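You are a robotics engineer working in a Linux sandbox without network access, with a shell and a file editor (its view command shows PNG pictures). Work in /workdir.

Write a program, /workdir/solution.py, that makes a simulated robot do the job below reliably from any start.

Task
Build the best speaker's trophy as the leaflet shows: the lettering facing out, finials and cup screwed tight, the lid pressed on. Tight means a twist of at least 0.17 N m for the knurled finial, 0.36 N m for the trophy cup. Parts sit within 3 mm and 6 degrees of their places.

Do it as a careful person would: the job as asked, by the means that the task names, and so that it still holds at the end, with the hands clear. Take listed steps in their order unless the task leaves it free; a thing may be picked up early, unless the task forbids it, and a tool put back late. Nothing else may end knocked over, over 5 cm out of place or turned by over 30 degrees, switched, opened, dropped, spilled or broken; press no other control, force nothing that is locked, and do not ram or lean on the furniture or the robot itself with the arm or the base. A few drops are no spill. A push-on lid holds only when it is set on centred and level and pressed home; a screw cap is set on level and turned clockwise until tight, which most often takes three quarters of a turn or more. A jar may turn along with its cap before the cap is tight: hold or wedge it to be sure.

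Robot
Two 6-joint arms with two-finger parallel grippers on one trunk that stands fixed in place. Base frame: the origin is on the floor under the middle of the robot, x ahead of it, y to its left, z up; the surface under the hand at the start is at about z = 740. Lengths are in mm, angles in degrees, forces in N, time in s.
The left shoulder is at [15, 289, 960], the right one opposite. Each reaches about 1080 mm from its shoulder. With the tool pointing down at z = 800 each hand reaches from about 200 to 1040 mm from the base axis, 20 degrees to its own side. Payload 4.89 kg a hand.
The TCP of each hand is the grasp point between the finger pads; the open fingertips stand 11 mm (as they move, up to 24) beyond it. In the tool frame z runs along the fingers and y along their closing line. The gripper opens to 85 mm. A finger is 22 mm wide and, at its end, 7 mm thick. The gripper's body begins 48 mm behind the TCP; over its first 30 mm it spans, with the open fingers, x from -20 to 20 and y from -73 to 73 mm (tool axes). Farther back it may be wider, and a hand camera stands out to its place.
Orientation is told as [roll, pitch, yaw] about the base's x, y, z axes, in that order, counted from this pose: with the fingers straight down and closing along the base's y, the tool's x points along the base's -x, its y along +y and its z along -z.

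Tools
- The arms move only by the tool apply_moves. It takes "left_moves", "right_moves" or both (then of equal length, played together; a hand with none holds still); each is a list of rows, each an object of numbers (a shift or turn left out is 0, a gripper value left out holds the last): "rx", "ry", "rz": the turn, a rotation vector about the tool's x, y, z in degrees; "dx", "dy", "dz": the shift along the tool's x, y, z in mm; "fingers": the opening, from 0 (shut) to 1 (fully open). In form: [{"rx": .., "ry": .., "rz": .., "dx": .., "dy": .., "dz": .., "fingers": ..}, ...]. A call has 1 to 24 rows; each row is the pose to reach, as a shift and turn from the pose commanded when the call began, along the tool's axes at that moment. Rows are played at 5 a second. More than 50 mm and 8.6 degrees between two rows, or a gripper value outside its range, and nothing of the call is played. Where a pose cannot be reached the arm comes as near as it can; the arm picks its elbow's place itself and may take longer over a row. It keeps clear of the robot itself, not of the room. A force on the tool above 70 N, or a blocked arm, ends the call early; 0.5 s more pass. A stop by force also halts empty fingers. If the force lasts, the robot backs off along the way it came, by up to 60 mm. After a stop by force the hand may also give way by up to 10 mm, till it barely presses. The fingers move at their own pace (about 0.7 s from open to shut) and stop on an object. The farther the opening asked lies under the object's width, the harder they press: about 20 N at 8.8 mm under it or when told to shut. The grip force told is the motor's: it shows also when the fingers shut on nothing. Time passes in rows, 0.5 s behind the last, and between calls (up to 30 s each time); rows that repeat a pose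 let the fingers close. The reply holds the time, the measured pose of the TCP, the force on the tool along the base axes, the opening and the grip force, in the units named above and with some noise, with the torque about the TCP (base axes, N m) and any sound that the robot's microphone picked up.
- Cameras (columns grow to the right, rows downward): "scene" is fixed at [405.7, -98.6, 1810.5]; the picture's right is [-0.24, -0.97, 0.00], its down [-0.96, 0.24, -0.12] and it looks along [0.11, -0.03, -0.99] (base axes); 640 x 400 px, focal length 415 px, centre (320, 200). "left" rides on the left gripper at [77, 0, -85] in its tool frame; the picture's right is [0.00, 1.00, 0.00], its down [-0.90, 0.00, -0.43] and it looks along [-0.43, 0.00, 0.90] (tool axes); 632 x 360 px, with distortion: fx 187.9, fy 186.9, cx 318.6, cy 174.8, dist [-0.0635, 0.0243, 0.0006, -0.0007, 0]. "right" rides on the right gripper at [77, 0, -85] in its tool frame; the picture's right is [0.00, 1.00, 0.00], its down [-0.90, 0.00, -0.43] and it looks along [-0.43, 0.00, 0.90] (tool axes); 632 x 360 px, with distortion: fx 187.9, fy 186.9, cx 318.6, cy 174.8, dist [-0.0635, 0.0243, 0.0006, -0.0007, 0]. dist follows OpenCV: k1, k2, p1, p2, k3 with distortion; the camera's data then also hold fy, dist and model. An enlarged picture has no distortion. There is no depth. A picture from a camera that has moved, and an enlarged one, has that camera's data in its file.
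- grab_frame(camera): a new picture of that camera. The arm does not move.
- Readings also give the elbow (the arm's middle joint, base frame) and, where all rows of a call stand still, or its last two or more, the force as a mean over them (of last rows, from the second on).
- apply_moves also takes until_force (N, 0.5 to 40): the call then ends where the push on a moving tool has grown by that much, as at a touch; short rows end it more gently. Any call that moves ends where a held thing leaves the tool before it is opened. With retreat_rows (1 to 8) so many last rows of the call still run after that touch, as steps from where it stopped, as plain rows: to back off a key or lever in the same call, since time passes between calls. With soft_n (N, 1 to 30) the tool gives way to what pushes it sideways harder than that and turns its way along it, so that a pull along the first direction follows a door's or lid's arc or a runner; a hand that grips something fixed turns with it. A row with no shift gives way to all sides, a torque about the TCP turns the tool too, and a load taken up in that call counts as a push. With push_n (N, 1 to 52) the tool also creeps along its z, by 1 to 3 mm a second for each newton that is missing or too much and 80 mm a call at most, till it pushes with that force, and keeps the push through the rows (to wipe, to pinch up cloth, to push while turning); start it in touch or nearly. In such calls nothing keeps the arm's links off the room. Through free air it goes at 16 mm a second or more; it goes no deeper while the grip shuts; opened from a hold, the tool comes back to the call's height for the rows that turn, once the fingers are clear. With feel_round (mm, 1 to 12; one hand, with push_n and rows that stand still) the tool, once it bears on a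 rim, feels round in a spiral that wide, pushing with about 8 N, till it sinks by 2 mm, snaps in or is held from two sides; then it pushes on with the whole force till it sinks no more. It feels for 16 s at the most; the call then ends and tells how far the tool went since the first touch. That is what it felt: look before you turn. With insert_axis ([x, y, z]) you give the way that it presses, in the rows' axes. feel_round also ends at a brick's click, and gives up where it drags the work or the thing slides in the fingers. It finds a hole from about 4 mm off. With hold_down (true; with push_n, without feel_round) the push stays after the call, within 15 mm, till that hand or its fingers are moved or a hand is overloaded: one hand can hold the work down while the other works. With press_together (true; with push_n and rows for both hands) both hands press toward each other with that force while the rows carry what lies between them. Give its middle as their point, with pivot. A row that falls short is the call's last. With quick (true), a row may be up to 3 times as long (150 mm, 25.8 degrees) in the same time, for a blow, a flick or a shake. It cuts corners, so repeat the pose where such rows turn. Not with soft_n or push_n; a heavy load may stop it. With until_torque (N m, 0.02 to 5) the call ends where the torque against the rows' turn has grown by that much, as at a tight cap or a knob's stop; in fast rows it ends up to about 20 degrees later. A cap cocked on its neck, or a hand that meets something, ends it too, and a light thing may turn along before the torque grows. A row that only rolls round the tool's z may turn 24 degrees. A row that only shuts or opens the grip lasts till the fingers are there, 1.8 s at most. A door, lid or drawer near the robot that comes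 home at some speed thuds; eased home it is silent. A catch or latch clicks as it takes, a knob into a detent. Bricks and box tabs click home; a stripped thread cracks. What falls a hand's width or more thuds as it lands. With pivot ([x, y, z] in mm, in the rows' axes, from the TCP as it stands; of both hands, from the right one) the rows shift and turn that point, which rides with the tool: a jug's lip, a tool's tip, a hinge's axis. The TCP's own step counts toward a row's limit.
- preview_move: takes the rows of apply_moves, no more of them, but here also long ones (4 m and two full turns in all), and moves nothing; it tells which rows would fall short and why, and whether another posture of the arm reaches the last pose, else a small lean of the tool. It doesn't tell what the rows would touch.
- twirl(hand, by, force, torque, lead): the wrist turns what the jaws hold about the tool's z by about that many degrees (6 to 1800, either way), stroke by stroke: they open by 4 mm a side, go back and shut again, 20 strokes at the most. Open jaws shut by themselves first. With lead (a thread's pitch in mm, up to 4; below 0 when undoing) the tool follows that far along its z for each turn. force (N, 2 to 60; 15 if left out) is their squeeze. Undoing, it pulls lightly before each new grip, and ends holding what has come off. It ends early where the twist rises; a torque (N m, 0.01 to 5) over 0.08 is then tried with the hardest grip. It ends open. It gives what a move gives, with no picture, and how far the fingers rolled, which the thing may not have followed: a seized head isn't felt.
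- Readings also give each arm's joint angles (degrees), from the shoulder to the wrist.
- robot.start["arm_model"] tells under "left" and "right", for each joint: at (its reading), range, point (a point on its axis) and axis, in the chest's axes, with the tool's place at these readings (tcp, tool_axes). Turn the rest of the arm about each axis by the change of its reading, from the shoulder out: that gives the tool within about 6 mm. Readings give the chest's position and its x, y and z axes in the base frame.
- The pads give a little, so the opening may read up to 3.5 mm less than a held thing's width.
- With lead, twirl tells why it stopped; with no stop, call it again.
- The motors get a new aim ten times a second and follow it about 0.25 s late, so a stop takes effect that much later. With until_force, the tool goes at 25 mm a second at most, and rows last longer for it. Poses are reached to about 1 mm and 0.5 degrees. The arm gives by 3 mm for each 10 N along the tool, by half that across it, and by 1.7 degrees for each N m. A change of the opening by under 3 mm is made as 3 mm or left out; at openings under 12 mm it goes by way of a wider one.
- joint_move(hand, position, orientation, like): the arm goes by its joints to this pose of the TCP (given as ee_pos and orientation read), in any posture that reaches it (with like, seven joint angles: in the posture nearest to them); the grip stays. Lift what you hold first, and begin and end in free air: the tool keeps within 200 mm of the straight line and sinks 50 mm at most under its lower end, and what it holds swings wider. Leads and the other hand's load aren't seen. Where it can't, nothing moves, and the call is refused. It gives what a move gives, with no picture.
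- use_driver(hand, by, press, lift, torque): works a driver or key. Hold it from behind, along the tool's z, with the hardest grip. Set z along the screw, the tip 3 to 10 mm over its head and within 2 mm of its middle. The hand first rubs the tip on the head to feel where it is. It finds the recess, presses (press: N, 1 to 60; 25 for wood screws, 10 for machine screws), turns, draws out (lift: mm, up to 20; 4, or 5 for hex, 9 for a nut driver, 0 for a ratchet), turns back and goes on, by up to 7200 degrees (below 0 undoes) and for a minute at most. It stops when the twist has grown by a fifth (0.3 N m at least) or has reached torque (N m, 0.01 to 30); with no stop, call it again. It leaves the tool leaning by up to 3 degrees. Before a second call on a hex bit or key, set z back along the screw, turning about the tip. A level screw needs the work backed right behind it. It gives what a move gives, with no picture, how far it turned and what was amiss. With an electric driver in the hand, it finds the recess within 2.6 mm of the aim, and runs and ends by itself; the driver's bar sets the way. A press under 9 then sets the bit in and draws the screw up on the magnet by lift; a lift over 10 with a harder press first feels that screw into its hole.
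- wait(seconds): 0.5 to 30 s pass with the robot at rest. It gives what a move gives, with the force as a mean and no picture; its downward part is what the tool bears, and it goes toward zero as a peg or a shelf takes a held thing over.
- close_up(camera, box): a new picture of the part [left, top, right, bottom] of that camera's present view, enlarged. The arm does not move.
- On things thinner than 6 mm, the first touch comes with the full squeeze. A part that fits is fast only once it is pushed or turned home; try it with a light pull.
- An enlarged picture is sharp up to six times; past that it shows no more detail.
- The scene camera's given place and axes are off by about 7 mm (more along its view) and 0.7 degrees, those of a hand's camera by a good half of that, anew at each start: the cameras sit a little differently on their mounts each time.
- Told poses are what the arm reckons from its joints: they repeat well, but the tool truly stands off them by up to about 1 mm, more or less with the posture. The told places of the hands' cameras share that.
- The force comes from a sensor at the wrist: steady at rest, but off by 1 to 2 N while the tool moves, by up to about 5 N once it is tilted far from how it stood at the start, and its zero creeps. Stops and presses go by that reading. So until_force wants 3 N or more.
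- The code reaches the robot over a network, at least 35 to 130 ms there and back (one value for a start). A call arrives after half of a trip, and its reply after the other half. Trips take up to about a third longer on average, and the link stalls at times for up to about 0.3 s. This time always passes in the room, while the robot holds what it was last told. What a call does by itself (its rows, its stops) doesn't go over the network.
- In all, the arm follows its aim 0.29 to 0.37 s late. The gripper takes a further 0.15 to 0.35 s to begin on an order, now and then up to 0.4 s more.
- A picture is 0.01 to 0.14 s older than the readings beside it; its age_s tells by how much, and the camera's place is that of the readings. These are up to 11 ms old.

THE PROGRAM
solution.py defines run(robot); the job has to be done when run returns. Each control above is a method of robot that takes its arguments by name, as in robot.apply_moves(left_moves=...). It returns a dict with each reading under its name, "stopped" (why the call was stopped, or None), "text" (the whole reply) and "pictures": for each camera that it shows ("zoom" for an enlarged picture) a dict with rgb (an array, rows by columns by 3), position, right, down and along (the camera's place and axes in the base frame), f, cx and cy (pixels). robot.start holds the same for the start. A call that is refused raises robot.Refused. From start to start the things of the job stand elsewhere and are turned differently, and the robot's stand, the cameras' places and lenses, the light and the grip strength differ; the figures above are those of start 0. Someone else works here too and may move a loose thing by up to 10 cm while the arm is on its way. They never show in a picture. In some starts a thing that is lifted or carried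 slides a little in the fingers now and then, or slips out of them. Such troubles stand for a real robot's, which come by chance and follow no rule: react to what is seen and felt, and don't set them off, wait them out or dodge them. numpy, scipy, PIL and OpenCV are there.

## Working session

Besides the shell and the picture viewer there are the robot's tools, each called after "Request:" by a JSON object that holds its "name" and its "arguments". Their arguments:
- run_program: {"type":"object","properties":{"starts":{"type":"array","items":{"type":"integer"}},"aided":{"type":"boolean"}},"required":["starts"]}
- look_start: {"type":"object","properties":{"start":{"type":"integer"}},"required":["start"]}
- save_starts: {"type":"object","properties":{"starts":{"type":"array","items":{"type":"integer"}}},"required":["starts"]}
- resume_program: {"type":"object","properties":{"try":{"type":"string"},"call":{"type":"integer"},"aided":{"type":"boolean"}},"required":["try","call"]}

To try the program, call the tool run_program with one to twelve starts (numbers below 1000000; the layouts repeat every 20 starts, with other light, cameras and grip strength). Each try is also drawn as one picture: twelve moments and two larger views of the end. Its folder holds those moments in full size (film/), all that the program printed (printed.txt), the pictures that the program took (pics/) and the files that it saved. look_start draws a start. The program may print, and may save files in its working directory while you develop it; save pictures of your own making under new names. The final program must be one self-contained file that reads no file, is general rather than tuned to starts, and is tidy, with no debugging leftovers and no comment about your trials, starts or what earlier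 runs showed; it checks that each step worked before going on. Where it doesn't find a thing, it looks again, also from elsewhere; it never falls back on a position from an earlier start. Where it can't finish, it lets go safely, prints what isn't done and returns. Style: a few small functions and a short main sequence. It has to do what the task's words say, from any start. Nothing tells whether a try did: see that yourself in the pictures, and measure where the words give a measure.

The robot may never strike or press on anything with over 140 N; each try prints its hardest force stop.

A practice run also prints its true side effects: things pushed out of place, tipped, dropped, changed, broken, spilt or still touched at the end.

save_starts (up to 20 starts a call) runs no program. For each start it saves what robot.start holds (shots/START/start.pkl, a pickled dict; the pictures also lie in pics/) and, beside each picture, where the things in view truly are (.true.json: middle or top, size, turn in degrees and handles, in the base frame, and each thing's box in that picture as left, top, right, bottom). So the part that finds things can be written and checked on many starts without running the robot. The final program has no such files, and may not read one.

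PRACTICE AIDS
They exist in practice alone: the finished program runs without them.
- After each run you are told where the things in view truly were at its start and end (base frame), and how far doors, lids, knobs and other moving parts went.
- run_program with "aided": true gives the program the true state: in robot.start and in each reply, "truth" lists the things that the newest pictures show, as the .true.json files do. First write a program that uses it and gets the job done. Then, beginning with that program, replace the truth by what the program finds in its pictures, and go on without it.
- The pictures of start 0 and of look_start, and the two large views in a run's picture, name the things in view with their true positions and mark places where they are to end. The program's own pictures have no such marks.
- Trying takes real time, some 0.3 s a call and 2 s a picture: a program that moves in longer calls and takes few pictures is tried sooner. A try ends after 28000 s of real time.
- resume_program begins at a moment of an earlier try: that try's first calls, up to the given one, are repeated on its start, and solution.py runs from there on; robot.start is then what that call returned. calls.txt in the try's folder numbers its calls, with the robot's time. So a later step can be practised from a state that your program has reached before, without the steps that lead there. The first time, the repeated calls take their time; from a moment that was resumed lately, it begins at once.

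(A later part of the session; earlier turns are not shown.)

```bash
cd /workdir && wc -l src/* dev/* && cat src/10_shapes.py src/20_vision.py
```

```text
   189 src/10_shapes.py
   171 src/20_vision.py
   102 src/30_find.py
   116 src/40_hand.py
   254 src/50_job.py
    80 src/60_main.py
     3 dev/brief.sh
     6 dev/build.py
    38 dev/cal0.py
    27 dev/cal1.py
    16 dev/col.py
    64 dev/core1.py
    68 dev/dbg.py
    37 dev/dims.py
    20 dev/dims2.py
    49 dev/dry.py
    10 dev/ed.py
     9 dev/g.py
    17 dev/held.py
    52 dev/lib0.py
    25 dev/load.py
    13 dev/mont.py
    21 dev/scan.py
   912 dev/sol.py
     1 dev/st8.py
    12 dev/t1.py
    38 dev/t2.py
    23 dev/t3.py
    12 dev/t4.py
    13 dev/t5.py
    10 dev/tcal.py
    27 dev/tfind.py
    29 dev/vis0.py
    20 dev/x1.py
    74 dev/x2.py
    60 dev/x3.py
    25 dev/x4.py
    36 dev/x5.py
    47 dev/x6.py
  2726 total
"""Builds the best speaker's trophy in the order of its leaflet.

The right hand does the work. Its camera finds every part by fitting the part's known
shape to the edges and colours in a picture. Lengths are in mm, angles in degrees,
poses are 4 x 4 matrices in the robot's base frame.
"""
from collections import namedtuple
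from functools import cached_property, lru_cache

import cv2
import numpy as np
from numpy.linalg import inv, norm
from scipy.spatial import ConvexHull
from scipy.spatial.transform import Rotation


# ---------------------------------------------------------------- poses

def pose(shift=(0, 0, 0), turn=(0, 0, 0)):
    """The pose with this position and this rotation vector."""
    T = np.eye(4)
    T[:3, :3] = Rotation.from_rotvec(np.array(turn, float), degrees=True).as_matrix()
    T[:3, 3] = shift
    return T


def spin(yaw):
    return pose(turn=(0, 0, yaw))


def raised(T, height):
    return pose((0, 0, height)) @ T


def moved(T, points):
    return np.asarray(points, float) @ T[:3, :3].T + T[:3, 3]


def twist(T):
    """A pose as six numbers: its position and its rotation vector."""
    return np.r_[T[:3, 3], Rotation.from_matrix(T[:3, :3]).as_rotvec(degrees=True)]


def heading(T):
    """How far the pose's y axis is turned from the base's y, seen from above."""
    return np.degrees(np.arctan2(-T[0, 1], T[1, 1]))


def wrapped(angle, period=360):
    return (angle + period / 2) % period - period / 2


# ---------------------------------------------------------------- shapes

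TABLE, GOLD, BLUE, GREY, WOOD = range(5)


class Shape:
    """Convex pieces (points, colour), the main one first, and flat marks such as holes (ring, normal, colour)."""

    def __init__(self, pieces, marks=()):
        self.pieces, self.marks = list(pieces), list(marks)
        self.planes, edges = [], []
        for points, colour in self.pieces:
            hull = ConvexHull(points)
            self.planes.append(np.unique(hull.equations.round(5), axis=0))
            face, corner = np.nonzero(hull.neighbors > np.arange(len(hull.neighbors))[:, None])
            a, b = points[hull.simplices[face, corner - 1]], points[hull.simplices[face, corner - 2]]
            n, m = hull.equations[face, :3], hull.equations[hull.neighbors[face, corner], :3]
            bend = (n * m).sum(1)
            edges.append(np.c_[a, b, n, m, -1.2 * (n + m), bend < 0.5, np.full(len(a), colour)][bend < 0.99999])
        for ring, normal, colour in self.marks:
            outward = 2 * (ring - ring.mean(0)) / norm(ring - ring.mean(0), axis=1, keepdims=True)
            n = np.tile(normal, (len(ring), 1))
            edges.append(np.c_[ring, np.roll(ring, 1, 0), n, n, outward, np.tile([1, colour], (len(ring), 1))])
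        edges = np.vstack(edges)
        self.a, self.b, self.n, self.m, self.inward = np.split(edges[:, :15], 5, axis=1)
        self.sharp, self.colour = edges[:, 15] > 0, edges[:, 16].astype(int)
        self.points = np.vstack([points for points, _ in self.pieces])
        self.middle = (self.points.min(0) + self.points.max(0)) / 2
        self.radius = norm(self.points - self.middle, axis=1).max()
        self.body, self.main_colour = self.pieces[0]

    def joined(self, other, T):
        """This shape with another one set on it at T."""
        return Shape(self.pieces + [(moved(T, p), c) for p, c in other.pieces],
                     self.marks + [(moved(T, r), T[:3, :3] @ n, c) for r, n, c in other.marks])

    def hides(self, eye, points):
        """Which of the points lie behind or inside this shape, seen from the eye."""
        hidden = np.zeros(len(points), bool)
        for planes in self.planes:
            near = planes[:, :3] @ eye + planes[:, 3] + 0.15
            far = points @ planes[:, :3].T + planes[:, 3] + 0.15
            open_ = np.flatnonzero(~((near > 0) & (far > 0)).any(1))
            cut = near / (near - far[open_] + 1e-12)
            enter = np.where(near > 0, cut, 0).max(1)
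            leave = np.where((near <= 0) & (far[open_] > 0), cut, 1).min(1)
            hidden[open_[enter < leave]] = True
        return hidden

    def outline(self, eye, step):
        """Points on the edges that show from the eye, step radians apart, and each one's edge."""
        facing = ((eye - self.a) * self.n).sum(1) > 0
        shown = np.flatnonzero((facing != (((eye - self.a) * self.m).sum(1) > 0)) | (facing & self.sharp))
        a, along = self.a[shown], (self.b - self.a)[shown]
        length = norm(np.cross(a - eye, along), axis=1) / ((a - eye) ** 2).sum(1)
        ends = np.cumsum(length)
        at = np.arange(step / 2, ends[-1], step)
        i = np.searchsorted(ends, at)
        points = a[i] + along[i] * (1 - (ends[i] - at) / length[i])[:, None]
        free = ~self.hides(eye, points)
        return points[free], shown[i][free]

    @cached_property
    def skin(self):
        """Points all over the surface, a few mm apart."""
        points, step = [], 8
        for corners, _ in self.pieces:
            for a, b, c in corners[ConvexHull(corners).simplices]:
                n = int(max(norm(a - b), norm(b - c), norm(c - a)) / step) + 1
                points += [a + (b - a) * i / n + (c - a) * j / n for i in range(n + 1) for j in range(n + 1 - i)]
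        points = np.array(points)
        return points[np.unique((points / 5).round(), axis=0, return_index=True)[1]]


def circle(r, z, x=0, y=0):
    angle = np.linspace(0, 2 * np.pi, 36, endpoint=False)
    return np.c_[x + r * np.cos(angle), y + r * np.sin(angle), np.full(36, z)]


def oblong(length, width, z, x=0, y=0):
    return np.array([[x + i * length / 2, y + j * width / 2, z] for i, j in ((1, 1), (-1, 1), (-1, -1), (1, -1))])


def box(length, width, low, high, x=0, y=0):
    return np.r_[oblong(length, width, low, x, y), oblong(length, width, high, x, y)]


def turned(*profile, x=0, y=0):
    return np.vstack([circle(r, z, x, y) for r, z in profile])


def rod(low, high, x=0, y=0):
    return turned((3, low), (3, high - 1.3), (1.8, high), x=x, y=y)


def tube(x0, z0, x1, z1):
    ball = turned((1, -1.75), (2, 0), (1, 1.75))[::4]
    return np.r_[ball + (x0, 0, z0), ball + (x1, 0, z1)]


def bore(radius, height, colour, x=0):
    return [(circle(radius, height, x), (0, 0, 1), colour), (circle(radius, 0, x), (0, 0, -1), colour)]


def make_shapes():
    """Every shape stands on z = 0, with its length along x and its front toward -y."""
    arc = np.radians(np.arange(0, 91, 15))
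    head = np.array([[i * (15 + 7 * np.cos(a)), j * 4, 39 + k * (8 + 7 * np.sin(a))]
                     for a in arc for i in (-1, 1) for j in (-1, 1) for k in (-1, 1)])
    dots = [(circle(3, 4, x)[:, [0, 2, 1]] * (1, -1, 1) + (0, 0, 38), (0, -1, 0), GOLD) for x in (-11, 0, 11)]
    ball = turned(*[(11 * np.sin(a), 47 - 11 * np.cos(a)) for a in np.radians(np.arange(40, 176, 15))])
    bends = [(29, 52), (35, 52), (38, 47), (37, 33), (26, 27.5)]
    handles = [(tube(*p, *q) * (side, 1, 1), GOLD) for p, q in zip(bends, bends[1:]) for side in (-1, 1)]
    return {
        "base": Shape([(box(170, 90, 0, 28), GREY), (box(81, 13.2, 28, 40, y=-33), GOLD),
                       (rod(28, 132, -55, 12), GREY), (rod(28, 132, 55, 12), GREY)],
                      [(oblong(71.2, 5.2, 40, y=-33), (0, 0, 1), GOLD), (oblong(12.7, 8.8, 28, y=12), (0, 0, 1), GREY)]),
        "holder": Shape([(box(160, 44, 0, 16), WOOD)]),
        "plate": Shape([(box(70, 4, 0, 34), GOLD)]),
        "bubble": Shape([(head, GOLD), (np.r_[oblong(12, 6, 12), oblong(18, 6, 25)], GOLD),
                         (box(12, 8, 0, 12), GOLD)], dots),
        "foot": Shape([(turned((20, 0), (20, 9.2), (19.2, 10)), GOLD)], bore(4.4, 10, GOLD)),
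        "column": Shape([(turned((15, 0), (15, 67.7)), BLUE)], bore(3.5, 67, BLUE)),
        "shelf": Shape([(box(149.7, 51.6, 0, 12), GREY), (rod(12, 45), GREY)],
                       bore(3.7, 11.5, GREY, -55) + bore(3.7, 11.5, GREY, 55)),
        "finial": Shape([(turned((12.5, 0), (12.5, 16), (10.5, 20.5), (6, 24.3), (0.5, 26)), GOLD)]),
        "riser": Shape([(turned((17, 0), (17, 21.7)), BLUE), (turned((17.25, 8), (17.25, 14)), GOLD)],
                       bore(3.5, 21, BLUE)),
        "cup": Shape([(turned((8, 12), (14, 16), (22, 24), (26, 36), (26.5, 58)), GOLD),
                      (turned((16, 0), (16, 3), (8, 7)), GOLD), (turned((8, 6), (8, 13)), GOLD)] + handles,
                     [(circle(23.3, 58), (0, 0, 1), GOLD)]),
        "lid": Shape([(turned((27.5, 6), (27.5, 8), (7, 17)), GOLD), (turned((23, 0), (23, 6.5)), GOLD),
                      (turned((6, 16), (7.8, 40)), GOLD), (ball, GREY)]),
    }


SHAPES = make_shapes()


# ---------------------------------------------------------------- seeing

class Lens:
    """What is learnt about the hand camera: its true mount, its scale, the table's colour in it."""

    def __init__(self):
        self.mount, self.scale, self.tint = np.eye(4), 1.0, None


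class View:
    """An enlarged picture with its camera's place."""

    def __init__(self, picture, lens):
        self.rgb, self.lens = picture["rgb"].astype(np.float32), lens
        self.f, self.centre = picture["f"], np.array([picture["cx"], picture["cy"]]) - 0.5
        self.told = pose(picture["position"])
        axes = np.column_stack([picture["right"], picture["down"], picture["along"]])
        self.told[:3, :3] = Rotation.from_matrix(axes).as_matrix()
        smooth = np.log(cv2.GaussianBlur(self.rgb, (0, 0), 1) + 8)
        tint = smooth[..., :2] - smooth[..., 1:]
        if lens.tint is None:
            lens.tint = np.median(tint.reshape(-1, 2), axis=0)
        red, yellow = np.moveaxis(tint - lens.tint, 2, 0)
        self.colours = np.select([(red > 0.18) & (abs(yellow - 0.2) < 0.28), yellow > 0.25, yellow < -0.3, yellow < -0.06],
                                 [WOOD, GOLD, BLUE, GREY], TABLE).astype(np.uint8)
        white = np.exp([lens.tint[0], 0, -lens.tint[1]]) * np.percentile(self.rgb[..., 1], 65)
        mix = np.array([[0.3, 0.5, 0.2], [1.2, 0, -1.2], [0.7, -1.4, 0.7]])
        self.channels, self.slopes = ((self.rgb / white) @ mix.T).astype(np.float32), {}

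    @property
    def camera(self):
        return self.told @ self.lens.mount

    def project(self, points):
        camera = self.camera
        local = (points - camera[:3, 3]) @ camera[:3, :3]
        return local[..., :2] / np.maximum(local[..., 2:], 1) * self.f * self.lens.scale + self.centre

    def ground(self, pixel, z):
        """Where a pixel's ray comes down to the height z."""
        camera = self.camera
        ray = camera[:3, :3] @ np.r_[(pixel - self.centre) / self.f / self.lens.scale, 1]
        return camera[:3, 3] + ray * (z - camera[2, 3]) / min(ray[2], -0.01)

    def pixel_size(self, point):
        return ((point - self.camera[:3, 3]) @ self.camera[:3, 2]) / self.f

    def edge(self, pixels, normals, blur):
        """The contrast across the normals at these pixels, less the contrast along them."""
        if blur not in self.slopes:
            smooth = cv2.GaussianBlur(self.channels, (0, 0), blur)
            dx, dy = cv2.Sobel(smooth, -1, 1, 0) * blur / 3, cv2.Sobel(smooth, -1, 0, 1) * blur / 3
            self.slopes[blur] = np.dstack([(dx * dx).sum(2), (dx * dy).sum(2), (dy * dy).sum(2)])
        xx, xy, yy = np.moveaxis(cv2.remap(self.slopes[blur], pixels.astype(np.float32), None, cv2.INTER_LINEAR), 2, 0)
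        a, b = normals[..., 0], normals[..., 1]
        across = np.maximum(xx * a * a + 2 * xy * a * b + yy * b * b, 0)
        return np.sqrt(across) - np.sqrt(np.maximum(xx + yy - across, 0))

    def outline(self, shape, T, others=(), spacing=4):
        """The shape's visible edge points (in its own frame), their edges, pixels and normals."""
        eye = self.camera[:3, 3]
        points, edges = shape.outline(moved(inv(T), eye), spacing / self.f)
        pixels = self.project(moved(T, points))
        keep = ((pixels > 3) & (pixels < np.array(self.rgb.shape[1::-1]) - 4)).all(1)
        for other, place in others:
            keep[keep] = ~other.hides(moved(inv(place), eye), moved(inv(place) @ T, points[keep]))
        points, edges, pixels = points[keep], edges[keep], pixels[keep]
        along = self.project(moved(T, points + 0.01 * (shape.b - shape.a)[edges])) - pixels
        return points, edges, pixels, along[:, ::-1] * (1, -1) / (norm(along, axis=1, keepdims=True) + 1e-12)


def alike(colours, others):
    """Whether colours match; gold in the shade looks like wood."""
    return np.where(colours == WOOD, GOLD, colours) == np.where(others == WOOD, GOLD, others)


def agreement(views, shape, T, shifts, blur, others=()):
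    """For each shift of T: the share of the outline that lies on an edge of the right colour."""
    total, count = np.zeros(len(shifts)), 1e-9
    for view in views:
        points, edges, _, normals = view.outline(shape, T, others, spacing=2 + blur)
        if len(points) < 10:
            continue
        edge = view.edge(view.project(moved(T, points) + shifts[:, None]), normals, blur)
        inside = view.project(moved(T, points + shape.inward[edges]) + shifts[:, None]).astype(np.float32)
        wanted = shape.colour[edges]
        right = alike(cv2.remap(view.colours, inside, None, cv2.INTER_NEAREST), wanted)
        rarity = (((normals @ normals.T) ** 8).sum(1) + 3) ** -0.7
        total += (np.sqrt(np.clip(edge / np.where(wanted == GREY, 0.15, 0.35), 0, 1)) * (0.3 + 0.7 * right)) @ rarity
        count += rarity.sum()
    return total / count


def search(views, shape, T, reach, yaws=(0,), others=(), axes=np.eye(3)[:2]):
    """The best pose among T's turns about the vertical and its shifts by up to reach along two axes."""
    middle = pose(moved(T, shape.middle))
    guesses = [middle @ spin(yaw) @ inv(middle) @ T for yaw in yaws]
    size = min(abs(view.pixel_size(middle[:3, 3])) for view in views)
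    for _ in range(2):
        count = min(int(reach / size / 1.5) + 1, 14)
        blur = int(np.clip(reach / size / count, 1, 6))
        ticks = np.linspace(-reach, reach, 2 * count + 1)
        shifts = np.stack(np.meshgrid(ticks, ticks), -1).reshape(-1, 2) @ axes
        scores = np.array([agreement(views, shape, guess, shifts, blur, others) for guess in guesses])
        i, j = np.unravel_index(scores.argmax(), scores.shape)
        guesses, reach = [pose(shifts[j]) @ guesses[i]], reach / count * 1.5
    return guesses[0]


def edge_targets(view, shape, T, reach, others):
    """For the shape's outline: its points, the nearest strong edges, normals and weights."""
    points, _, pixels, normals = view.outline(shape, T, others)
    if not len(points):
        return points, pixels, normals, np.zeros(0)
    steps = np.arange(-reach, reach + 0.1, 0.25)
    edge = view.edge(pixels[:, None] + steps[:, None] * normals[:, None], normals[:, None], 1 if reach < 5 else 2)
    best = (edge * np.exp(-0.5 * (steps / reach) ** 2)).argmax(1)
    peak = edge[np.arange(len(edge)), best]
    crest = np.maximum(edge - 0.7 * peak[:, None], 0) * (abs(steps - steps[best][:, None]) < 1.3)
    offset = (crest * steps).sum(1) / (crest.sum(1) + 1e-9)
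    weight = np.clip((peak - 0.02) / 0.1, 0, 1) * (best > 0) * (best < len(steps) - 1)
    return points, pixels + offset[:, None] * normals, normals, weight


def adjust(views, shape, place, spread, others=(), reaches=(8, 5, 3, 2, 2)):
    """Fits the numbers x, of the given spreads, so that the shape at place(x) lies on the edges."""
    spread = np.array(spread, float)
    x = np.zeros(len(spread))
    for reach in reaches:
        targets = [edge_targets(view, shape, place(x), reach, others) for view in views]

        def misses(x):
            T = place(x)
            return np.concatenate([((view.project(moved(T, points)) - pixels) * normals).sum(1)
                                   for view, (points, pixels, normals, _) in zip(views, targets)])

        weight, miss = np.concatenate([target[3] for target in targets]) / 4, misses(x)
        slope = np.array([(misses(x + step) - miss) / 0.01 for step in 0.01 * np.eye(len(x))]).T
        change = np.zeros(len(x))
        for _ in range(8):
            trust = weight / (1 + ((miss + slope @ change) / (reach / 3)) ** 2)
            change = np.linalg.solve(slope.T @ (slope * trust[:, None]) + np.diag(spread ** -2),
                                     -slope.T @ (trust * miss) - x / spread ** 2)
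        x = x + change
    return place(x)


def fit(views, shape, T, spread, others=(), axes=np.eye(4), reaches=(8, 5, 3, 2, 2)):
    """Refines T within the spreads (three shifts, three turns, along the given axes) and scores it."""
    frame = axes.copy()
    frame[:3, 3] = moved(T, shape.middle)
    local = inv(frame) @ T
    T = adjust(views, shape, lambda x: frame @ pose(x[:3], x[3:]) @ local, spread, others, reaches)
    return T, agreement(views, shape, T, np.zeros((1, 3)), 2, others)[0]


ON_TABLE = (30, 30, 0.05, 0.005, 0.005, 10)


def calibrate(views, lens, base):
    """Finds the camera's true mount and scale together with the base's pose, from several sides."""
    mount, scale = lens.mount, lens.scale

    def place(x):
        lens.mount, lens.scale = mount @ pose(x[:3], x[3:6]), scale * (1 + x[6] / 100)
        return base @ pose(x[7:10], (0, 0, x[10]))

    return adjust(views, SHAPES["base"], place, (5, 5, 8, 0.7, 0.7, 0.7, 1, 20, 20, 2, 10),
                  reaches=(24, 16, 12, 8, 8, 5, 3, 3, 2, 2))
```

```bash
cd /workdir && cat src/30_find.py src/40_hand.py
```

```text
# ---------------------------------------------------------------- finding things on the table

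PERIOD = {"base": 360, "plate": 360, "bubble": 360, "holder": 180, "shelf": 180, "cup": 180}
IN_HOLDER = {"plate": pose((-32, 0, 4)), "bubble": pose((50, 0, 4))}
PRINTED = {"plate": (28, 2, 14, 30), "bubble": (15, 4, 35, 41)}
WORK_AREA = np.array([[170, -720], [930, 380]])


class Thing:
    """A shape at a pose."""

    def __init__(self, name, T, shape=None):
        self.name, self.T, self.shape = name, T, shape or SHAPES[name]

    @property
    def middle(self):
        return moved(self.T, self.shape.middle)

    @property
    def points(self):
        return moved(self.T, self.shape.points)

    def shares_place(self, other):
        a, b = (cv2.convexHull(thing.points[:, :2].astype(np.float32)) for thing in (self, other))
        return cv2.intersectConvexConvex(a, b)[0] > 0.3 * min(cv2.contourArea(a), cv2.contourArea(b))


def patches(view, colour, height):
    """The places and areas of the patches of one colour, taken to lie at this height."""
    mask = cv2.morphologyEx((view.colours == colour).astype(np.uint8), cv2.MORPH_OPEN, np.ones((4, 4)))
    for border in cv2.findContours(mask, cv2.RETR_EXTERNAL, cv2.CHAIN_APPROX_NONE)[0]:
        ring = np.array([view.ground(pixel, height)[:2] for pixel in cv2.convexHull(border)[:, 0]], np.float32)
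        middle = np.array(cv2.minAreaRect(ring)[0])
        if (middle > WORK_AREA[0]).all() and (middle < WORK_AREA[1]).all():
            yield middle, cv2.contourArea(ring)


def overlap(views, shape, T):
    """How well the shape's silhouette and a patch of its colour cover each other, where it is in view."""
    covers = []
    for view in views:
        pixels = view.project(moved(T, shape.points))
        if (pixels > 0).all() and (pixels < view.colours.shape[::-1]).all():
            drawn, seen = np.zeros_like(view.colours), view.colours
            for points, colour in sorted(shape.pieces, key=lambda piece: moved(T, piece[0])[:, 2].max()):
                cv2.fillConvexPoly(drawn, cv2.convexHull(view.project(moved(T, points)).round().astype(int)), colour)
            away = cv2.distanceTransform((drawn == 0).astype(np.uint8), cv2.DIST_L2, 3) * view.pixel_size(T[:3, 3])
            inner, rim = cv2.erode(drawn, np.ones((3, 3))) > 0, (away > 2) & (away < 7)
            covers.append(alike(seen[inner], drawn[inner]).mean() - (seen[rim] == shape.main_colour).mean())
    return np.mean(covers or [0])


def rated(views, thing, others=()):
    """The thing as it best fits the views, with its score."""
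    T, score = fit(views, thing.shape, thing.T, ON_TABLE, others, reaches=(5, 3, 2))
    return score * overlap(views, thing.shape, T), Thing(thing.name, T, thing.shape)


def sightings(views, name, shape, rest):
    """Scored things of a shape that rests in the given way, one for each patch that could be it."""
    body = moved(rest, shape.body)
    middle, area = (body.min(0) + body.max(0)) / 2, ConvexHull(body[:, :2]).volume
    yaws = range(0, PERIOD.get(name, 1) if abs(rest[2, 2]) > 0.99 else 360, 5)
    tried = []
    for view in views:
        for place, size in patches(view, shape.main_colour, middle[2]):
            if 0.5 < size / area < 4 and all(norm(place - other) > 8 for other in tried):
                T = search([view], shape, pose((*(place - middle[:2]), 0)) @ rest, 8 + shape.radius / 8, yaws[::2])
                if overlap([view], shape, T) > 0.45:
                    tried.append(place)
                    T = search(views, shape, fit(views, shape, T, ON_TABLE, reaches=(5, 3))[0], 1, yaws)
                    yield rated(views, Thing(name, T, shape))


def best_apart(found, wanted):
    """Takes the best sightings that stand apart, as many of each name as are wanted."""
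    taken = []
    for score, thing in sorted(found, key=lambda sighting: -sighting[0]):
        if (score > 0.4 and sum(other.name == thing.name for other in taken) < wanted.count(thing.name)
                and not any(thing.shares_place(other) for other in taken)):
            taken.append(thing)
    return taken


def slotted(views, holder, names):
    """Those of the named parts that stand in the holder, whichever way round it is."""
    ways = [{name: fit(views, SHAPES[name], holder.T @ spin(yaw) @ place, (1, 1, 0.01, 0.01, 0.01, 0.3),
                       [(holder.shape, holder.T)], reaches=(3, 2))
             for name, place in IN_HOLDER.items() if name in names} for yaw in (0, 180)]
    best = max(ways, key=lambda way: sum(score for _, score in way.values()))
    return [Thing(name, T) for name, (T, score) in best.items() if score > 0.4]


def print_contrast(view, thing):
    """How strong a pattern there is on that face of the plate or the bubble which the camera sees."""
    half, depth, low, high = PRINTED[thing.name]
    y = depth * np.sign(moved(inv(thing.T), view.camera[:3, 3])[1])
    face = np.stack(np.meshgrid(np.arange(-half, half, 0.5), y, np.arange(low, high, 0.5)), -1)[0]
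    red = np.log(cv2.remap(view.rgb[..., 0], view.project(moved(thing.T, face)).astype(np.float32), None, 1) + 8)
    return np.std(red - cv2.blur(red, (1, 21)))


# ---------------------------------------------------------------- the hand

DOWN = np.diag([-1.0, 1.0, -1.0, 1.0])
EYE = np.array([77.0, 0.0, -85.0])
GAZE = np.array([-0.4305, 0.0, 0.9025])
YAW_RANGE = (-125, 145)
ROLL_LIMIT = 171
SLACK = np.array([0.5, 0.5, 0.5, 0.35, 0.35, 0.35])


class Trouble(Exception):
    """A step did not go as planned."""


def aimed(position, yaw, tilt=0, lean=0):
    """The tool's pose with the fingers down, then tilted away from the camera's side."""
    return pose(position, (0, 0, yaw)) @ pose(turn=(0, -tilt, 0)) @ pose(turn=(lean, 0, 0)) @ DOWN


def bearing(T):
    """The numbers that aimed() takes for this pose."""
    yaw, pitch, lean = Rotation.from_matrix((T @ DOWN)[:3, :3]).as_euler("ZYX", degrees=True)
    return np.r_[T[:3, 3], wrapped(yaw - 10) + 10, -pitch, lean]


def fingertip(gap):
    """How far the fingers reach beyond the TCP at this opening."""
    return np.sqrt(57 ** 2 - (gap / 2 - 5) ** 2) - 32.3


@lru_cache
def gripper(gap):
    """The gripper's shape in the tool frame."""
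    tip, inner = fingertip(gap), gap / 2
    finger = np.r_[oblong(22, 7, tip, y=inner + 3.5), box(22, 13, tip - 40, tip - 7, y=inner + 6.5)]
    knuckle = np.r_[oblong(30, 30, tip - 38, y=inner + 18), box(40, 62, -95, -58, y=44)]
    pieces = [points * (1, side, 1) for points in (finger, knuckle) for side in (1, -1)]
    pieces += [box(40, 60, -100, -48), box(96, 76, -220, -86, x=-10), box(60, 30, -125, -95, x=66),
               box(30, 28, -118, -86, x=81)]
    return Shape([(points, TABLE) for points in pieces[:5]]), Shape([(points, TABLE) for points in pieces])


def facing(point, yaw, tilt, distance):
    """The tool's pose from which the camera looks straight at the point."""
    T = aimed((0, 0, 0), yaw, tilt)
    return pose(point - moved(T, EYE + distance * GAZE)) @ T


def in_range(T):
    return YAW_RANGE[0] <= bearing(T)[3] <= YAW_RANGE[1]


class Hand:
    """One arm: its last readings, its pose T, and its aim, which the joints follow with some slack."""

    def __init__(self, robot, side):
        self.robot, self.side, self.lens = robot, side, Lens()
        self.read(robot.start)

    def read(self, reply, aim=None):
        turn = Rotation.from_euler("xyz", reply[self.side + "_orientation"], degrees=True)
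        self.T = pose(reply[self.side + "_ee_pos"], turn.as_rotvec(degrees=True)) @ DOWN
        off = np.zeros(6) if aim is None else np.clip(twist(inv(self.T) @ aim), -SLACK, SLACK)
        self.aim = self.T @ pose(off[:3], off[3:])
        self.gap, (self.pan, *_, self.roll) = reply[self.side + "_finger_gap"], reply[self.side + "_joint angles"]
        self.stopped, self.told = reply["stopped"], reply["text"]

    def play(self, poses, gap=None, **guards):
        """Goes through the poses, one to a row; tells whether it got through without a stop."""
        for first in range(0, len(poses), 24):
            batch = poses[first:first + 24]
            rows = [dict(zip(("dx", "dy", "dz", "rx", "ry", "rz"), twist(inv(self.aim) @ T).round(3).tolist()))
                    for T in batch]
            if gap is not None:
                rows[0]["fingers"] = gap / 85
            self.read(self.robot.apply_moves(**{self.side + "_moves": rows}, **guards), batch[-1])
            if self.stopped or (norm(self.T[:3, 3] - batch[-1][:3, 3]) > 8 and "push_n" not in guards):
                return False
        return True

    def move(self, *stations, step=40, gap=None, **guards):
        """Goes straight from station to station, at a step that may be given for each."""
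        poses, here = [], bearing(self.aim)
        here[3] += 360 * round((self.pan - self.roll - here[3]) / 360)
        for there, length in zip(map(bearing, stations), np.broadcast_to(step, len(stations))):
            if abs(wrapped(there[3] - here[3])) < 5:
                there[3] = here[3] + wrapped(there[3] - here[3])
            count = int(np.ceil(max(norm((there - here)[:3]) / length, norm((there - here)[3:]) / 6.5) - 0.01))
            poses += [aimed(at[:3], *at[3:]) for at in np.linspace(here, there, count + 1)[1:]]
            here = there
        return self.play(poses + [stations[-1]] * 2, gap, **guards)

    def open_to(self, gap):
        self.play([self.aim] * 2, gap)

    def turn(self, angle, gap, start=None, **guards):
        """Sets the fingers, goes to the start and rolls about the tool's z; tells how far it rolled."""
        before, start = self.roll, self.aim if start is None else start
        angles = np.linspace(0, angle, int(abs(angle) / 23) + 2)
        self.play([self.aim] + [start @ spin(part) for part in angles], gap, **guards)
        return self.roll - before

    def picture(self, box):
        reply = self.robot.close_up(camera=self.side, box=[int(side) for side in box])
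        return View(reply["pictures"]["zoom"], self.lens)

    def look(self, point, span):
        """An enlarged picture round the point, about span high there."""
        ray = moved(inv(self.T), point) - EYE
        depth = max(ray @ GAZE, 30)
        slant = np.array([ray[1], ray @ np.cross(GAZE, (0, 1, 0))]) / depth
        half = np.clip(span * 94 / depth, 31, 150) * np.array([1.755, 1])
        middle = np.clip((318.6, 174.8) + 187.5 * slant * (1 - 0.05 * min(slant @ slant, 1)), half, (632, 360) - half)
        return self.picture(np.r_[middle - half, middle + half])
```

```bash
cd /workdir && cat src/50_job.py src/60_main.py
```

```text
# ---------------------------------------------------------------- the bench

# A part meets its place `entry` above it and comes to rest `proud` above it until it is screwed or pressed home.
# It is held across `width`, with the fingertips at the height `tip` and the tool tilted by `tilt`.
Part = namedtuple("Part", "entry proud width tip tilt")
PARTS = {
    "plate": Part(9, 0, 4, 14, 0),
    "bubble": Part(12, 0, 8, 20, 0),
    "foot": Part(104, 0, 40, 1.3, 28),
    "column": Part(94, 0, 30, 32, 0),
    "shelf": Part(26, 0, 52, 1.5, 0),
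    "finial": Part(14, 6, 25, 4, 0),
    "riser": Part(33, 0, 34, 3, 0),
    "cup": Part(11, 3, 53, 30, 0),
    "lid": Part(7, 3.5, 21, 17, 0),
}
LEAFLET = [
    ("plate", (0, -33, 31)), ("bubble", (0, 12, 16)), ("foot", (-55, 12, 28)), ("foot", (55, 12, 28)),
    ("column", (-55, 12, 38)), ("column", (55, 12, 38)), ("shelf", (0, 12, 106)), ("finial", (-55, 12, 118)),
    ("finial", (55, 12, 118)), ("riser", (0, 12, 118)), ("cup", (0, 12, 140)), ("lid", (0, 12, 191.5)),
]
LOOKOUTS = [(aimed((465, -120, 1200), 0, 5), (128, 10, 508, 224))] + [
    (facing(np.array([x, y, 760]), 0, tilt, 520), (208, 104, 428, 228))
    for x, y, tilt in ((440, -340, -20), (690, -340, -5), (690, 50, -5), (440, 50, -20))]
CUP_LEAD = 10
SEEN = 0.5


def clearance(T, gap, things):
    """How far the gripper stays from the things while it comes straight down to T."""
    points = np.vstack([moved(thing.T, thing.shape.skin) for thing in things])
    points = points[norm(points[:, :2] - T[:2, 3], axis=1) < 200]
    points = moved(inv(T), np.vstack([points - (0, 0, up) for up in (0, 15, 30, 50, 75)] + [T[:3, 3] - (0, 0, 500)]))
    return min((points @ planes[:, :3].T + planes[:, 3]).max(1).min() for planes in gripper(gap)[1].planes)


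def turns(name):
    """The turns about its axis that leave a part looking the same."""
    return range(0, 360, PERIOD.get(name, 15))


class Bench:
    """The hand and what is known of the things before it. The load's pose is in the tool frame."""

    def __init__(self, hand):
        self.hand, self.table, self.todo = hand, 740.0, list(LEAFLET)
        self.things, self.trophy, self.load, self.source = [], None, None, None

    def around(self, thing):
        """What may hide parts of the thing from the camera."""
        hand = self.hand
        others = [(other.shape, other.T) for other in self.things if other is not thing]
        if self.load not in (None, thing):
            others.append((self.load.shape, hand.T @ self.load.T))
        return others + [(gripper(round(hand.gap))[0], hand.T)]

    def aloft(self, T):
        """T, raised until the hand and its load are over the top of everything."""
        top = max([self.table + 135] + [thing.points[:, 2].max() for thing in self.things])
        low = min([T[2, 3] - 30] + ([moved(T, self.load.points)[:, 2].min()] if self.load else []))
        return raised(T, max(top + 25 - low, 0))

    def travel(self, T, gap=None):
        if not self.hand.move(self.aloft(self.hand.aim), self.aloft(T), T, step=(40, 40, 25), gap=gap):
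            raise Trouble(f"the arm did not get through: {self.hand.stopped}")

    def overlook(self):
        for T, box in LOOKOUTS:
            self.travel(T)
            yield self.hand.picture(box)

    def find_base(self):
        """Finds the base and looks at it from all sides, which sets the camera right."""
        hand, shape = self.hand, SHAPES["base"]
        for view in self.overlook():
            for base in best_apart(sightings([view], "base", shape, pose((0, 0, self.table))), ["base"]):
                point, views = moved(base.T, (0, 0, 50)), []
                for side in ((-110, 0, 270), (-55, -25, 270), (0, 20, 310), (0, -30, 270), (65, 15, 310), (130, 0, 270)):
                    self.travel(facing(point, *side))
                    views.append(hand.look(point, 200))
                base.T = calibrate(views, hand.lens, base.T)
                if min(agreement([view], shape, base.T, np.zeros((1, 3)), 2) for view in views) > SEEN:
                    self.things, self.trophy, self.table = [base], base, base.T[2, 3]
                    return
                hand.lens.mount, hand.lens.scale = np.eye(4), 1.0
        raise Trouble("the base was not found")

    def survey(self):
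        """Finds the trophy, the holder and the parts that are still to go on."""
        views = list(self.overlook())
        wanted = ["base", "holder"] + [name for name, _ in self.todo]
        shapes = dict(SHAPES, base=self.trophy.shape)
        found = [sighting for name in set(wanted) - set(IN_HOLDER)
                 for sighting in sightings(views, name, shapes[name], pose((0, 0, self.table)))]
        things = best_apart(found + [rated(views, self.trophy)], wanted)
        self.things = [self.trophy] + [thing for thing in things if thing.name != "base"]
        for thing in things:
            if thing.name == "base":
                self.trophy.T = thing.T
            if thing.name == "holder":
                self.things += slotted(views, thing, wanted)

    def sight(self, thing, reach, view=None):
        """Looks at a thing closely and corrects its pose, if it is seen within reach of it."""
        views = [view or self.hand.look(thing.middle, 2 * (thing.shape.radius + reach))]
        others = self.around(thing)
        T = search(views, thing.shape, thing.T, reach, others=others) if reach else thing.T
        T, score = fit(views, thing.shape, T, ON_TABLE, others)
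        if score > SEEN:
            thing.T = T
        return score > SEEN

    def look_from(self, thing, yaw):
        """A slanting look at the thing along this heading."""
        self.travel(self.aloft(facing(thing.middle, np.clip(wrapped(yaw), *YAW_RANGE), 15, 300)))
        return self.hand.look(thing.middle, 2 * thing.shape.radius + 30)

    def read_face(self, thing):
        """Looks at a face of the plate or the bubble and notes which side is the printed one."""
        view = self.look_from(thing, wrapped(heading(thing.T) + 90, 180))
        if not self.sight(thing, 8, view):
            raise Trouble(f"the {thing.name} is not where it was")
        if (print_contrast(view, thing) > 0.15) != (moved(inv(thing.T), view.camera[:3, 3])[1] < 0):
            thing.T = thing.T @ spin(180)

    def best_grip(self, thing):
        """The tool's pose in the part's frame that leaves the most room round the open hand."""
        part, others = PARTS[thing.name], [other for other in self.things if other is not thing]
        ahead, corner = (3.5, 11) if part.tilt else (0, 0)
        hold = aimed((ahead, 0, part.tip), 0, -part.tilt) @ pose((corner, 0, -fingertip(part.width)))
        grips = [spin(yaw) @ hold for yaw in range(0, 360, 180 if thing.name in PERIOD else 15)]
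        grips = [grip for grip in grips if in_range(thing.T @ grip)
                 and any(in_range(self.trophy.T @ spin(yaw) @ grip) for yaw in turns(thing.name))]
        return max(grips, key=lambda grip: min(clearance(thing.T @ grip, part.width + 22, others), 15)
                   - abs(bearing(thing.T @ grip)[3]) / 30)

    def best_place(self, position):
        """The load's pose on the base that leaves the most room round the hand."""
        name, grip = self.load.name, inv(self.load.T)
        places = [pose(position, (0, 0, yaw + CUP_LEAD * (name == "cup"))) for yaw in turns(name)]

        def merit(place):
            T = self.trophy.T @ place @ grip
            room = min(clearance(T, PARTS[name].width + 14, self.things), 12)
            return 100 * in_range(T) + room - abs(bearing(T)[3] - 140 * (name == "finial")) / 40

        return max(places, key=merit)

    def pick(self, name):
        """Takes up a part of this name."""
        hand, part = self.hand, PARTS[name]
        thing = next((thing for thing in self.things if thing.name == name), None)
        if thing is None:
            raise Trouble(f"no {name} was found")
        if name in PRINTED:
            self.read_face(thing)
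        grip = self.best_grip(thing)
        self.travel(raised(thing.T @ grip, 45 if name in PRINTED else 85 - part.tip), part.width + 22)
        if not self.sight(thing, 0 if name in PRINTED else 20):
            raise Trouble(f"the {name} is not where it was")
        T = thing.T @ grip
        if not hand.move(raised(T, hand.aim[2, 3] - T[2, 3] - 5), raised(T, 4), T, step=(5, 5, 2), until_force=6):
            raise Trouble(f"the hand met something on its way down to the {name}")
        hand.open_to(0)
        if abs(hand.gap - part.width) > min(4, part.width / 3):
            hand.open_to(part.width + 22)
            raise Trouble(f"the fingers missed the {name}")
        self.things.remove(thing)
        self.load, self.source = Thing(name, inv(grip)), thing.T
        hand.move(raised(hand.aim, 20), step=10)
        self.look_in_hand(1.5)

    def holds(self):
        if self.load and self.hand.gap < 0.6 * PARTS[self.load.name].width:
            self.load = None
        return self.load is not None

    def look_in_hand(self, doubt):
        """Measures how the load sits in the fingers: within doubt of how it did, or slid along them."""
        if not self.holds():
            raise Trouble("the part slipped out of the fingers")
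        hand, shape = self.hand, self.load.shape
        T, others, level = hand.T @ self.load.T, self.around(self.load), spin(heading(hand.T))
        views = [hand.look(moved(T, shape.middle) - (0, 0, 8), 1.6 * shape.radius + 40)]
        still, still_score = fit(views, shape, T, (doubt, doubt, 0.01, 0.01, 0.01, doubt / 5), others, level)
        slid = search(views, shape, raised(T, -10), 16, others=others, axes=level[:3, 1:3].T * [[doubt / 10], [1]])
        along = 0.01 if self.load.name in PRINTED else 2
        slid, slid_score = fit(views, shape, slid, (along, doubt, 3, 0.01, 0.01, 0.01), others, level)
        self.load.T = inv(hand.T) @ (slid if slid_score > still_score + 0.05 else still)

    def lower(self, place, entry):
        """Lowers the load into its place, feeling for the way if it catches; tells how much too high it is."""
        hand, T = self.hand, place @ inv(self.load.T)
        heights = (entry + 8, entry + 2, max(entry - 5, 0), min(max(entry - 5, 0), 4), 0)
        hand.move(*[raised(T, height) for height in heights], step=(5, 3, 1.5, 5, 1.5), until_force=6)
        if self.holds() and hand.T[2, 3] - T[2, 3] > 2.5:
            hand.play([hand.aim] * 2, push_n=10, feel_round=4, insert_axis=(-hand.T[2, :3]).round(3).tolist())
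        if not self.holds():
            raise Trouble("the part slipped out of the fingers")
        return hand.T[2, 3] - T[2, 3]

    def put(self, position):
        """Sets the load on the trophy; gives its pose on the base."""
        hand, part = self.hand, PARTS[self.load.name]
        point = (position[0] / 2, 0, 0.7 * position[2])
        for _ in range(3):
            place = self.best_place(position)
            hover = raised(place, part.entry + (14 if part.tilt else 25)) @ inv(self.load.T)
            self.travel(self.aloft(self.trophy.T @ hover))
            self.look_in_hand(0.01)
            if not self.sight(self.trophy, 6, hand.look(moved(self.trophy.T, point), 190)):
                self.survey()
                continue
            hand.move(self.trophy.T @ raised(place, part.entry + (14 if part.tilt else 25)) @ inv(self.load.T), step=20)
            self.look_in_hand(0.01)
            self.sight(self.trophy, 0, hand.look(moved(self.trophy.T, point), 190))
            if self.lower(self.trophy.T @ raised(place, part.proud), part.entry - part.proud) < 3.5:
                return place
            hand.move(raised(hand.aim, part.entry + 15), step=5, until_force=15)
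        raise Trouble(f"the {self.load.name} did not go into its place")

    def let_go(self):
        """Opens the fingers and lifts them clear."""
        hand = self.hand
        if self.load:
            hand.open_to(PARTS[self.load.name].width + 14)
        self.load = None
        hand.move(raised(hand.aim, 50), step=20)

    def put_back(self):
        """Empties the hand: a part that it still holds goes back to where it came from."""
        if self.holds():
            entry = 12 * (self.load.name in IN_HOLDER)
            try:
                self.travel(raised(self.source @ inv(self.load.T), entry + 35))
                self.look_in_hand(0.01)
                self.lower(self.source, entry)
            except Trouble as trouble:
                print(f"While putting a part back: {trouble}.")
        self.let_go()

    def check(self, name, place):
        """Makes sure by sight that the part is in its place, and counts it to the trophy."""
        thing = Thing(name, self.trophy.T @ place)
        for side in (None, 90, 150, 30):
            view = (self.look_from(thing, heading(self.trophy.T) + side) if side
                    else self.hand.look(thing.middle, 2 * thing.shape.radius + 30))
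            T, score = fit([view], thing.shape, thing.T, (1, 1, 0.01, 0.01, 0.01, 1), self.around(thing))
            if score > SEEN and norm(T[:3, 3] - thing.T[:3, 3]) < 2.5:
                self.trophy.shape = self.trophy.shape.joined(thing.shape, place)
                return
        raise Trouble(f"the {name} is not seen in its place")


# ---------------------------------------------------------------- the job

# A thread is tight after about so many turns; the fingers go back by `stroke`, opened to `gap`.
Thread = namedtuple("Thread", "turns stroke gap torque")
THREADS = {"finial": Thread(6, 340, 36, 0.25), "cup": Thread(3, 180, 85, 0.5)}


def wind(hand, thread, angle, **guards):
    """Turns what stands between the fingers, stroke by stroke, until it stops; tells how far it went."""
    way, turned, height = np.sign(angle), 0, hand.T[2, 3]
    while True:
        turned += hand.turn(way * min(ROLL_LIMIT - way * hand.roll, abs(angle - turned)), 0, push_n=3, **guards)
        if hand.stopped or abs(angle - turned) < 20:
            return turned
        hand.turn(-way * thread.stroke, thread.gap, raised(hand.T, height - turned / 360 - hand.T[2, 3] + 0.7))
        if hand.stopped:
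            raise Trouble(f"the open fingers met something: {hand.stopped}")


def screw(hand, thread):
    """Screws the part in the fingers down and tightens it with the hardest grip."""
    turned = 0
    for _ in range(4):
        turned += wind(hand, thread, 360 * (thread.turns + 2), until_torque=0.28 * thread.torque)
        if not hand.stopped:
            raise Trouble("the thread did not take")
        if turned > 180 * thread.turns:
            hand.read(hand.robot.twirl(hand=hand.side, by=30, force=25, torque=thread.torque, lead=1), hand.aim)
            if "rose to the torque" in hand.told:
                return
    wind(hand, thread, -turned - 90)
    raise Trouble("the thread jammed")


def press(hand):
    """Presses the lid down, harder and harder, until it snaps home."""
    for force in (8, 16, 24, 32, 40, 50):
        hand.play([hand.aim] * 5, push_n=force)
        if "heard: snap" in hand.told:
            hand.move(raised(hand.aim, 0.3 * force), step=3)
            return
    raise Trouble("the lid did not snap home")


def mount(bench, name, position):
    """One step of the leaflet; after any trouble it looks round anew and tries again."""
    for _ in range(5):
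        try:
            bench.pick(name)
            place = bench.put(position)
            if name in THREADS:
                screw(bench.hand, THREADS[name])
            if name == "lid":
                press(bench.hand)
            bench.let_go()
            bench.check(name, place @ spin(-CUP_LEAD * (name == "cup")))
            return
        except (Trouble, bench.hand.robot.Refused) as trouble:
            print(f"Trying the {name} again: {trouble}.")
            bench.put_back()
            bench.survey()
    raise Trouble(f"the {name} could not be mounted")


def run(robot):
    bench = Bench(Hand(robot, "right"))
    try:
        Hand(robot, "left").move(aimed((380, 470, 1100), 0))
        bench.find_base()
        bench.survey()
        while bench.todo:
            mount(bench, *bench.todo[0])
            bench.todo.pop(0)
        print("The trophy is built.")
    except (Trouble, robot.Refused) as trouble:
        print(f"Stopped: {trouble}. Not done: {', '.join(name for name, _ in bench.todo)}.")
        bench.put_back()
    bench.hand.move(raised(bench.aloft(bench.hand.aim), 30))
```

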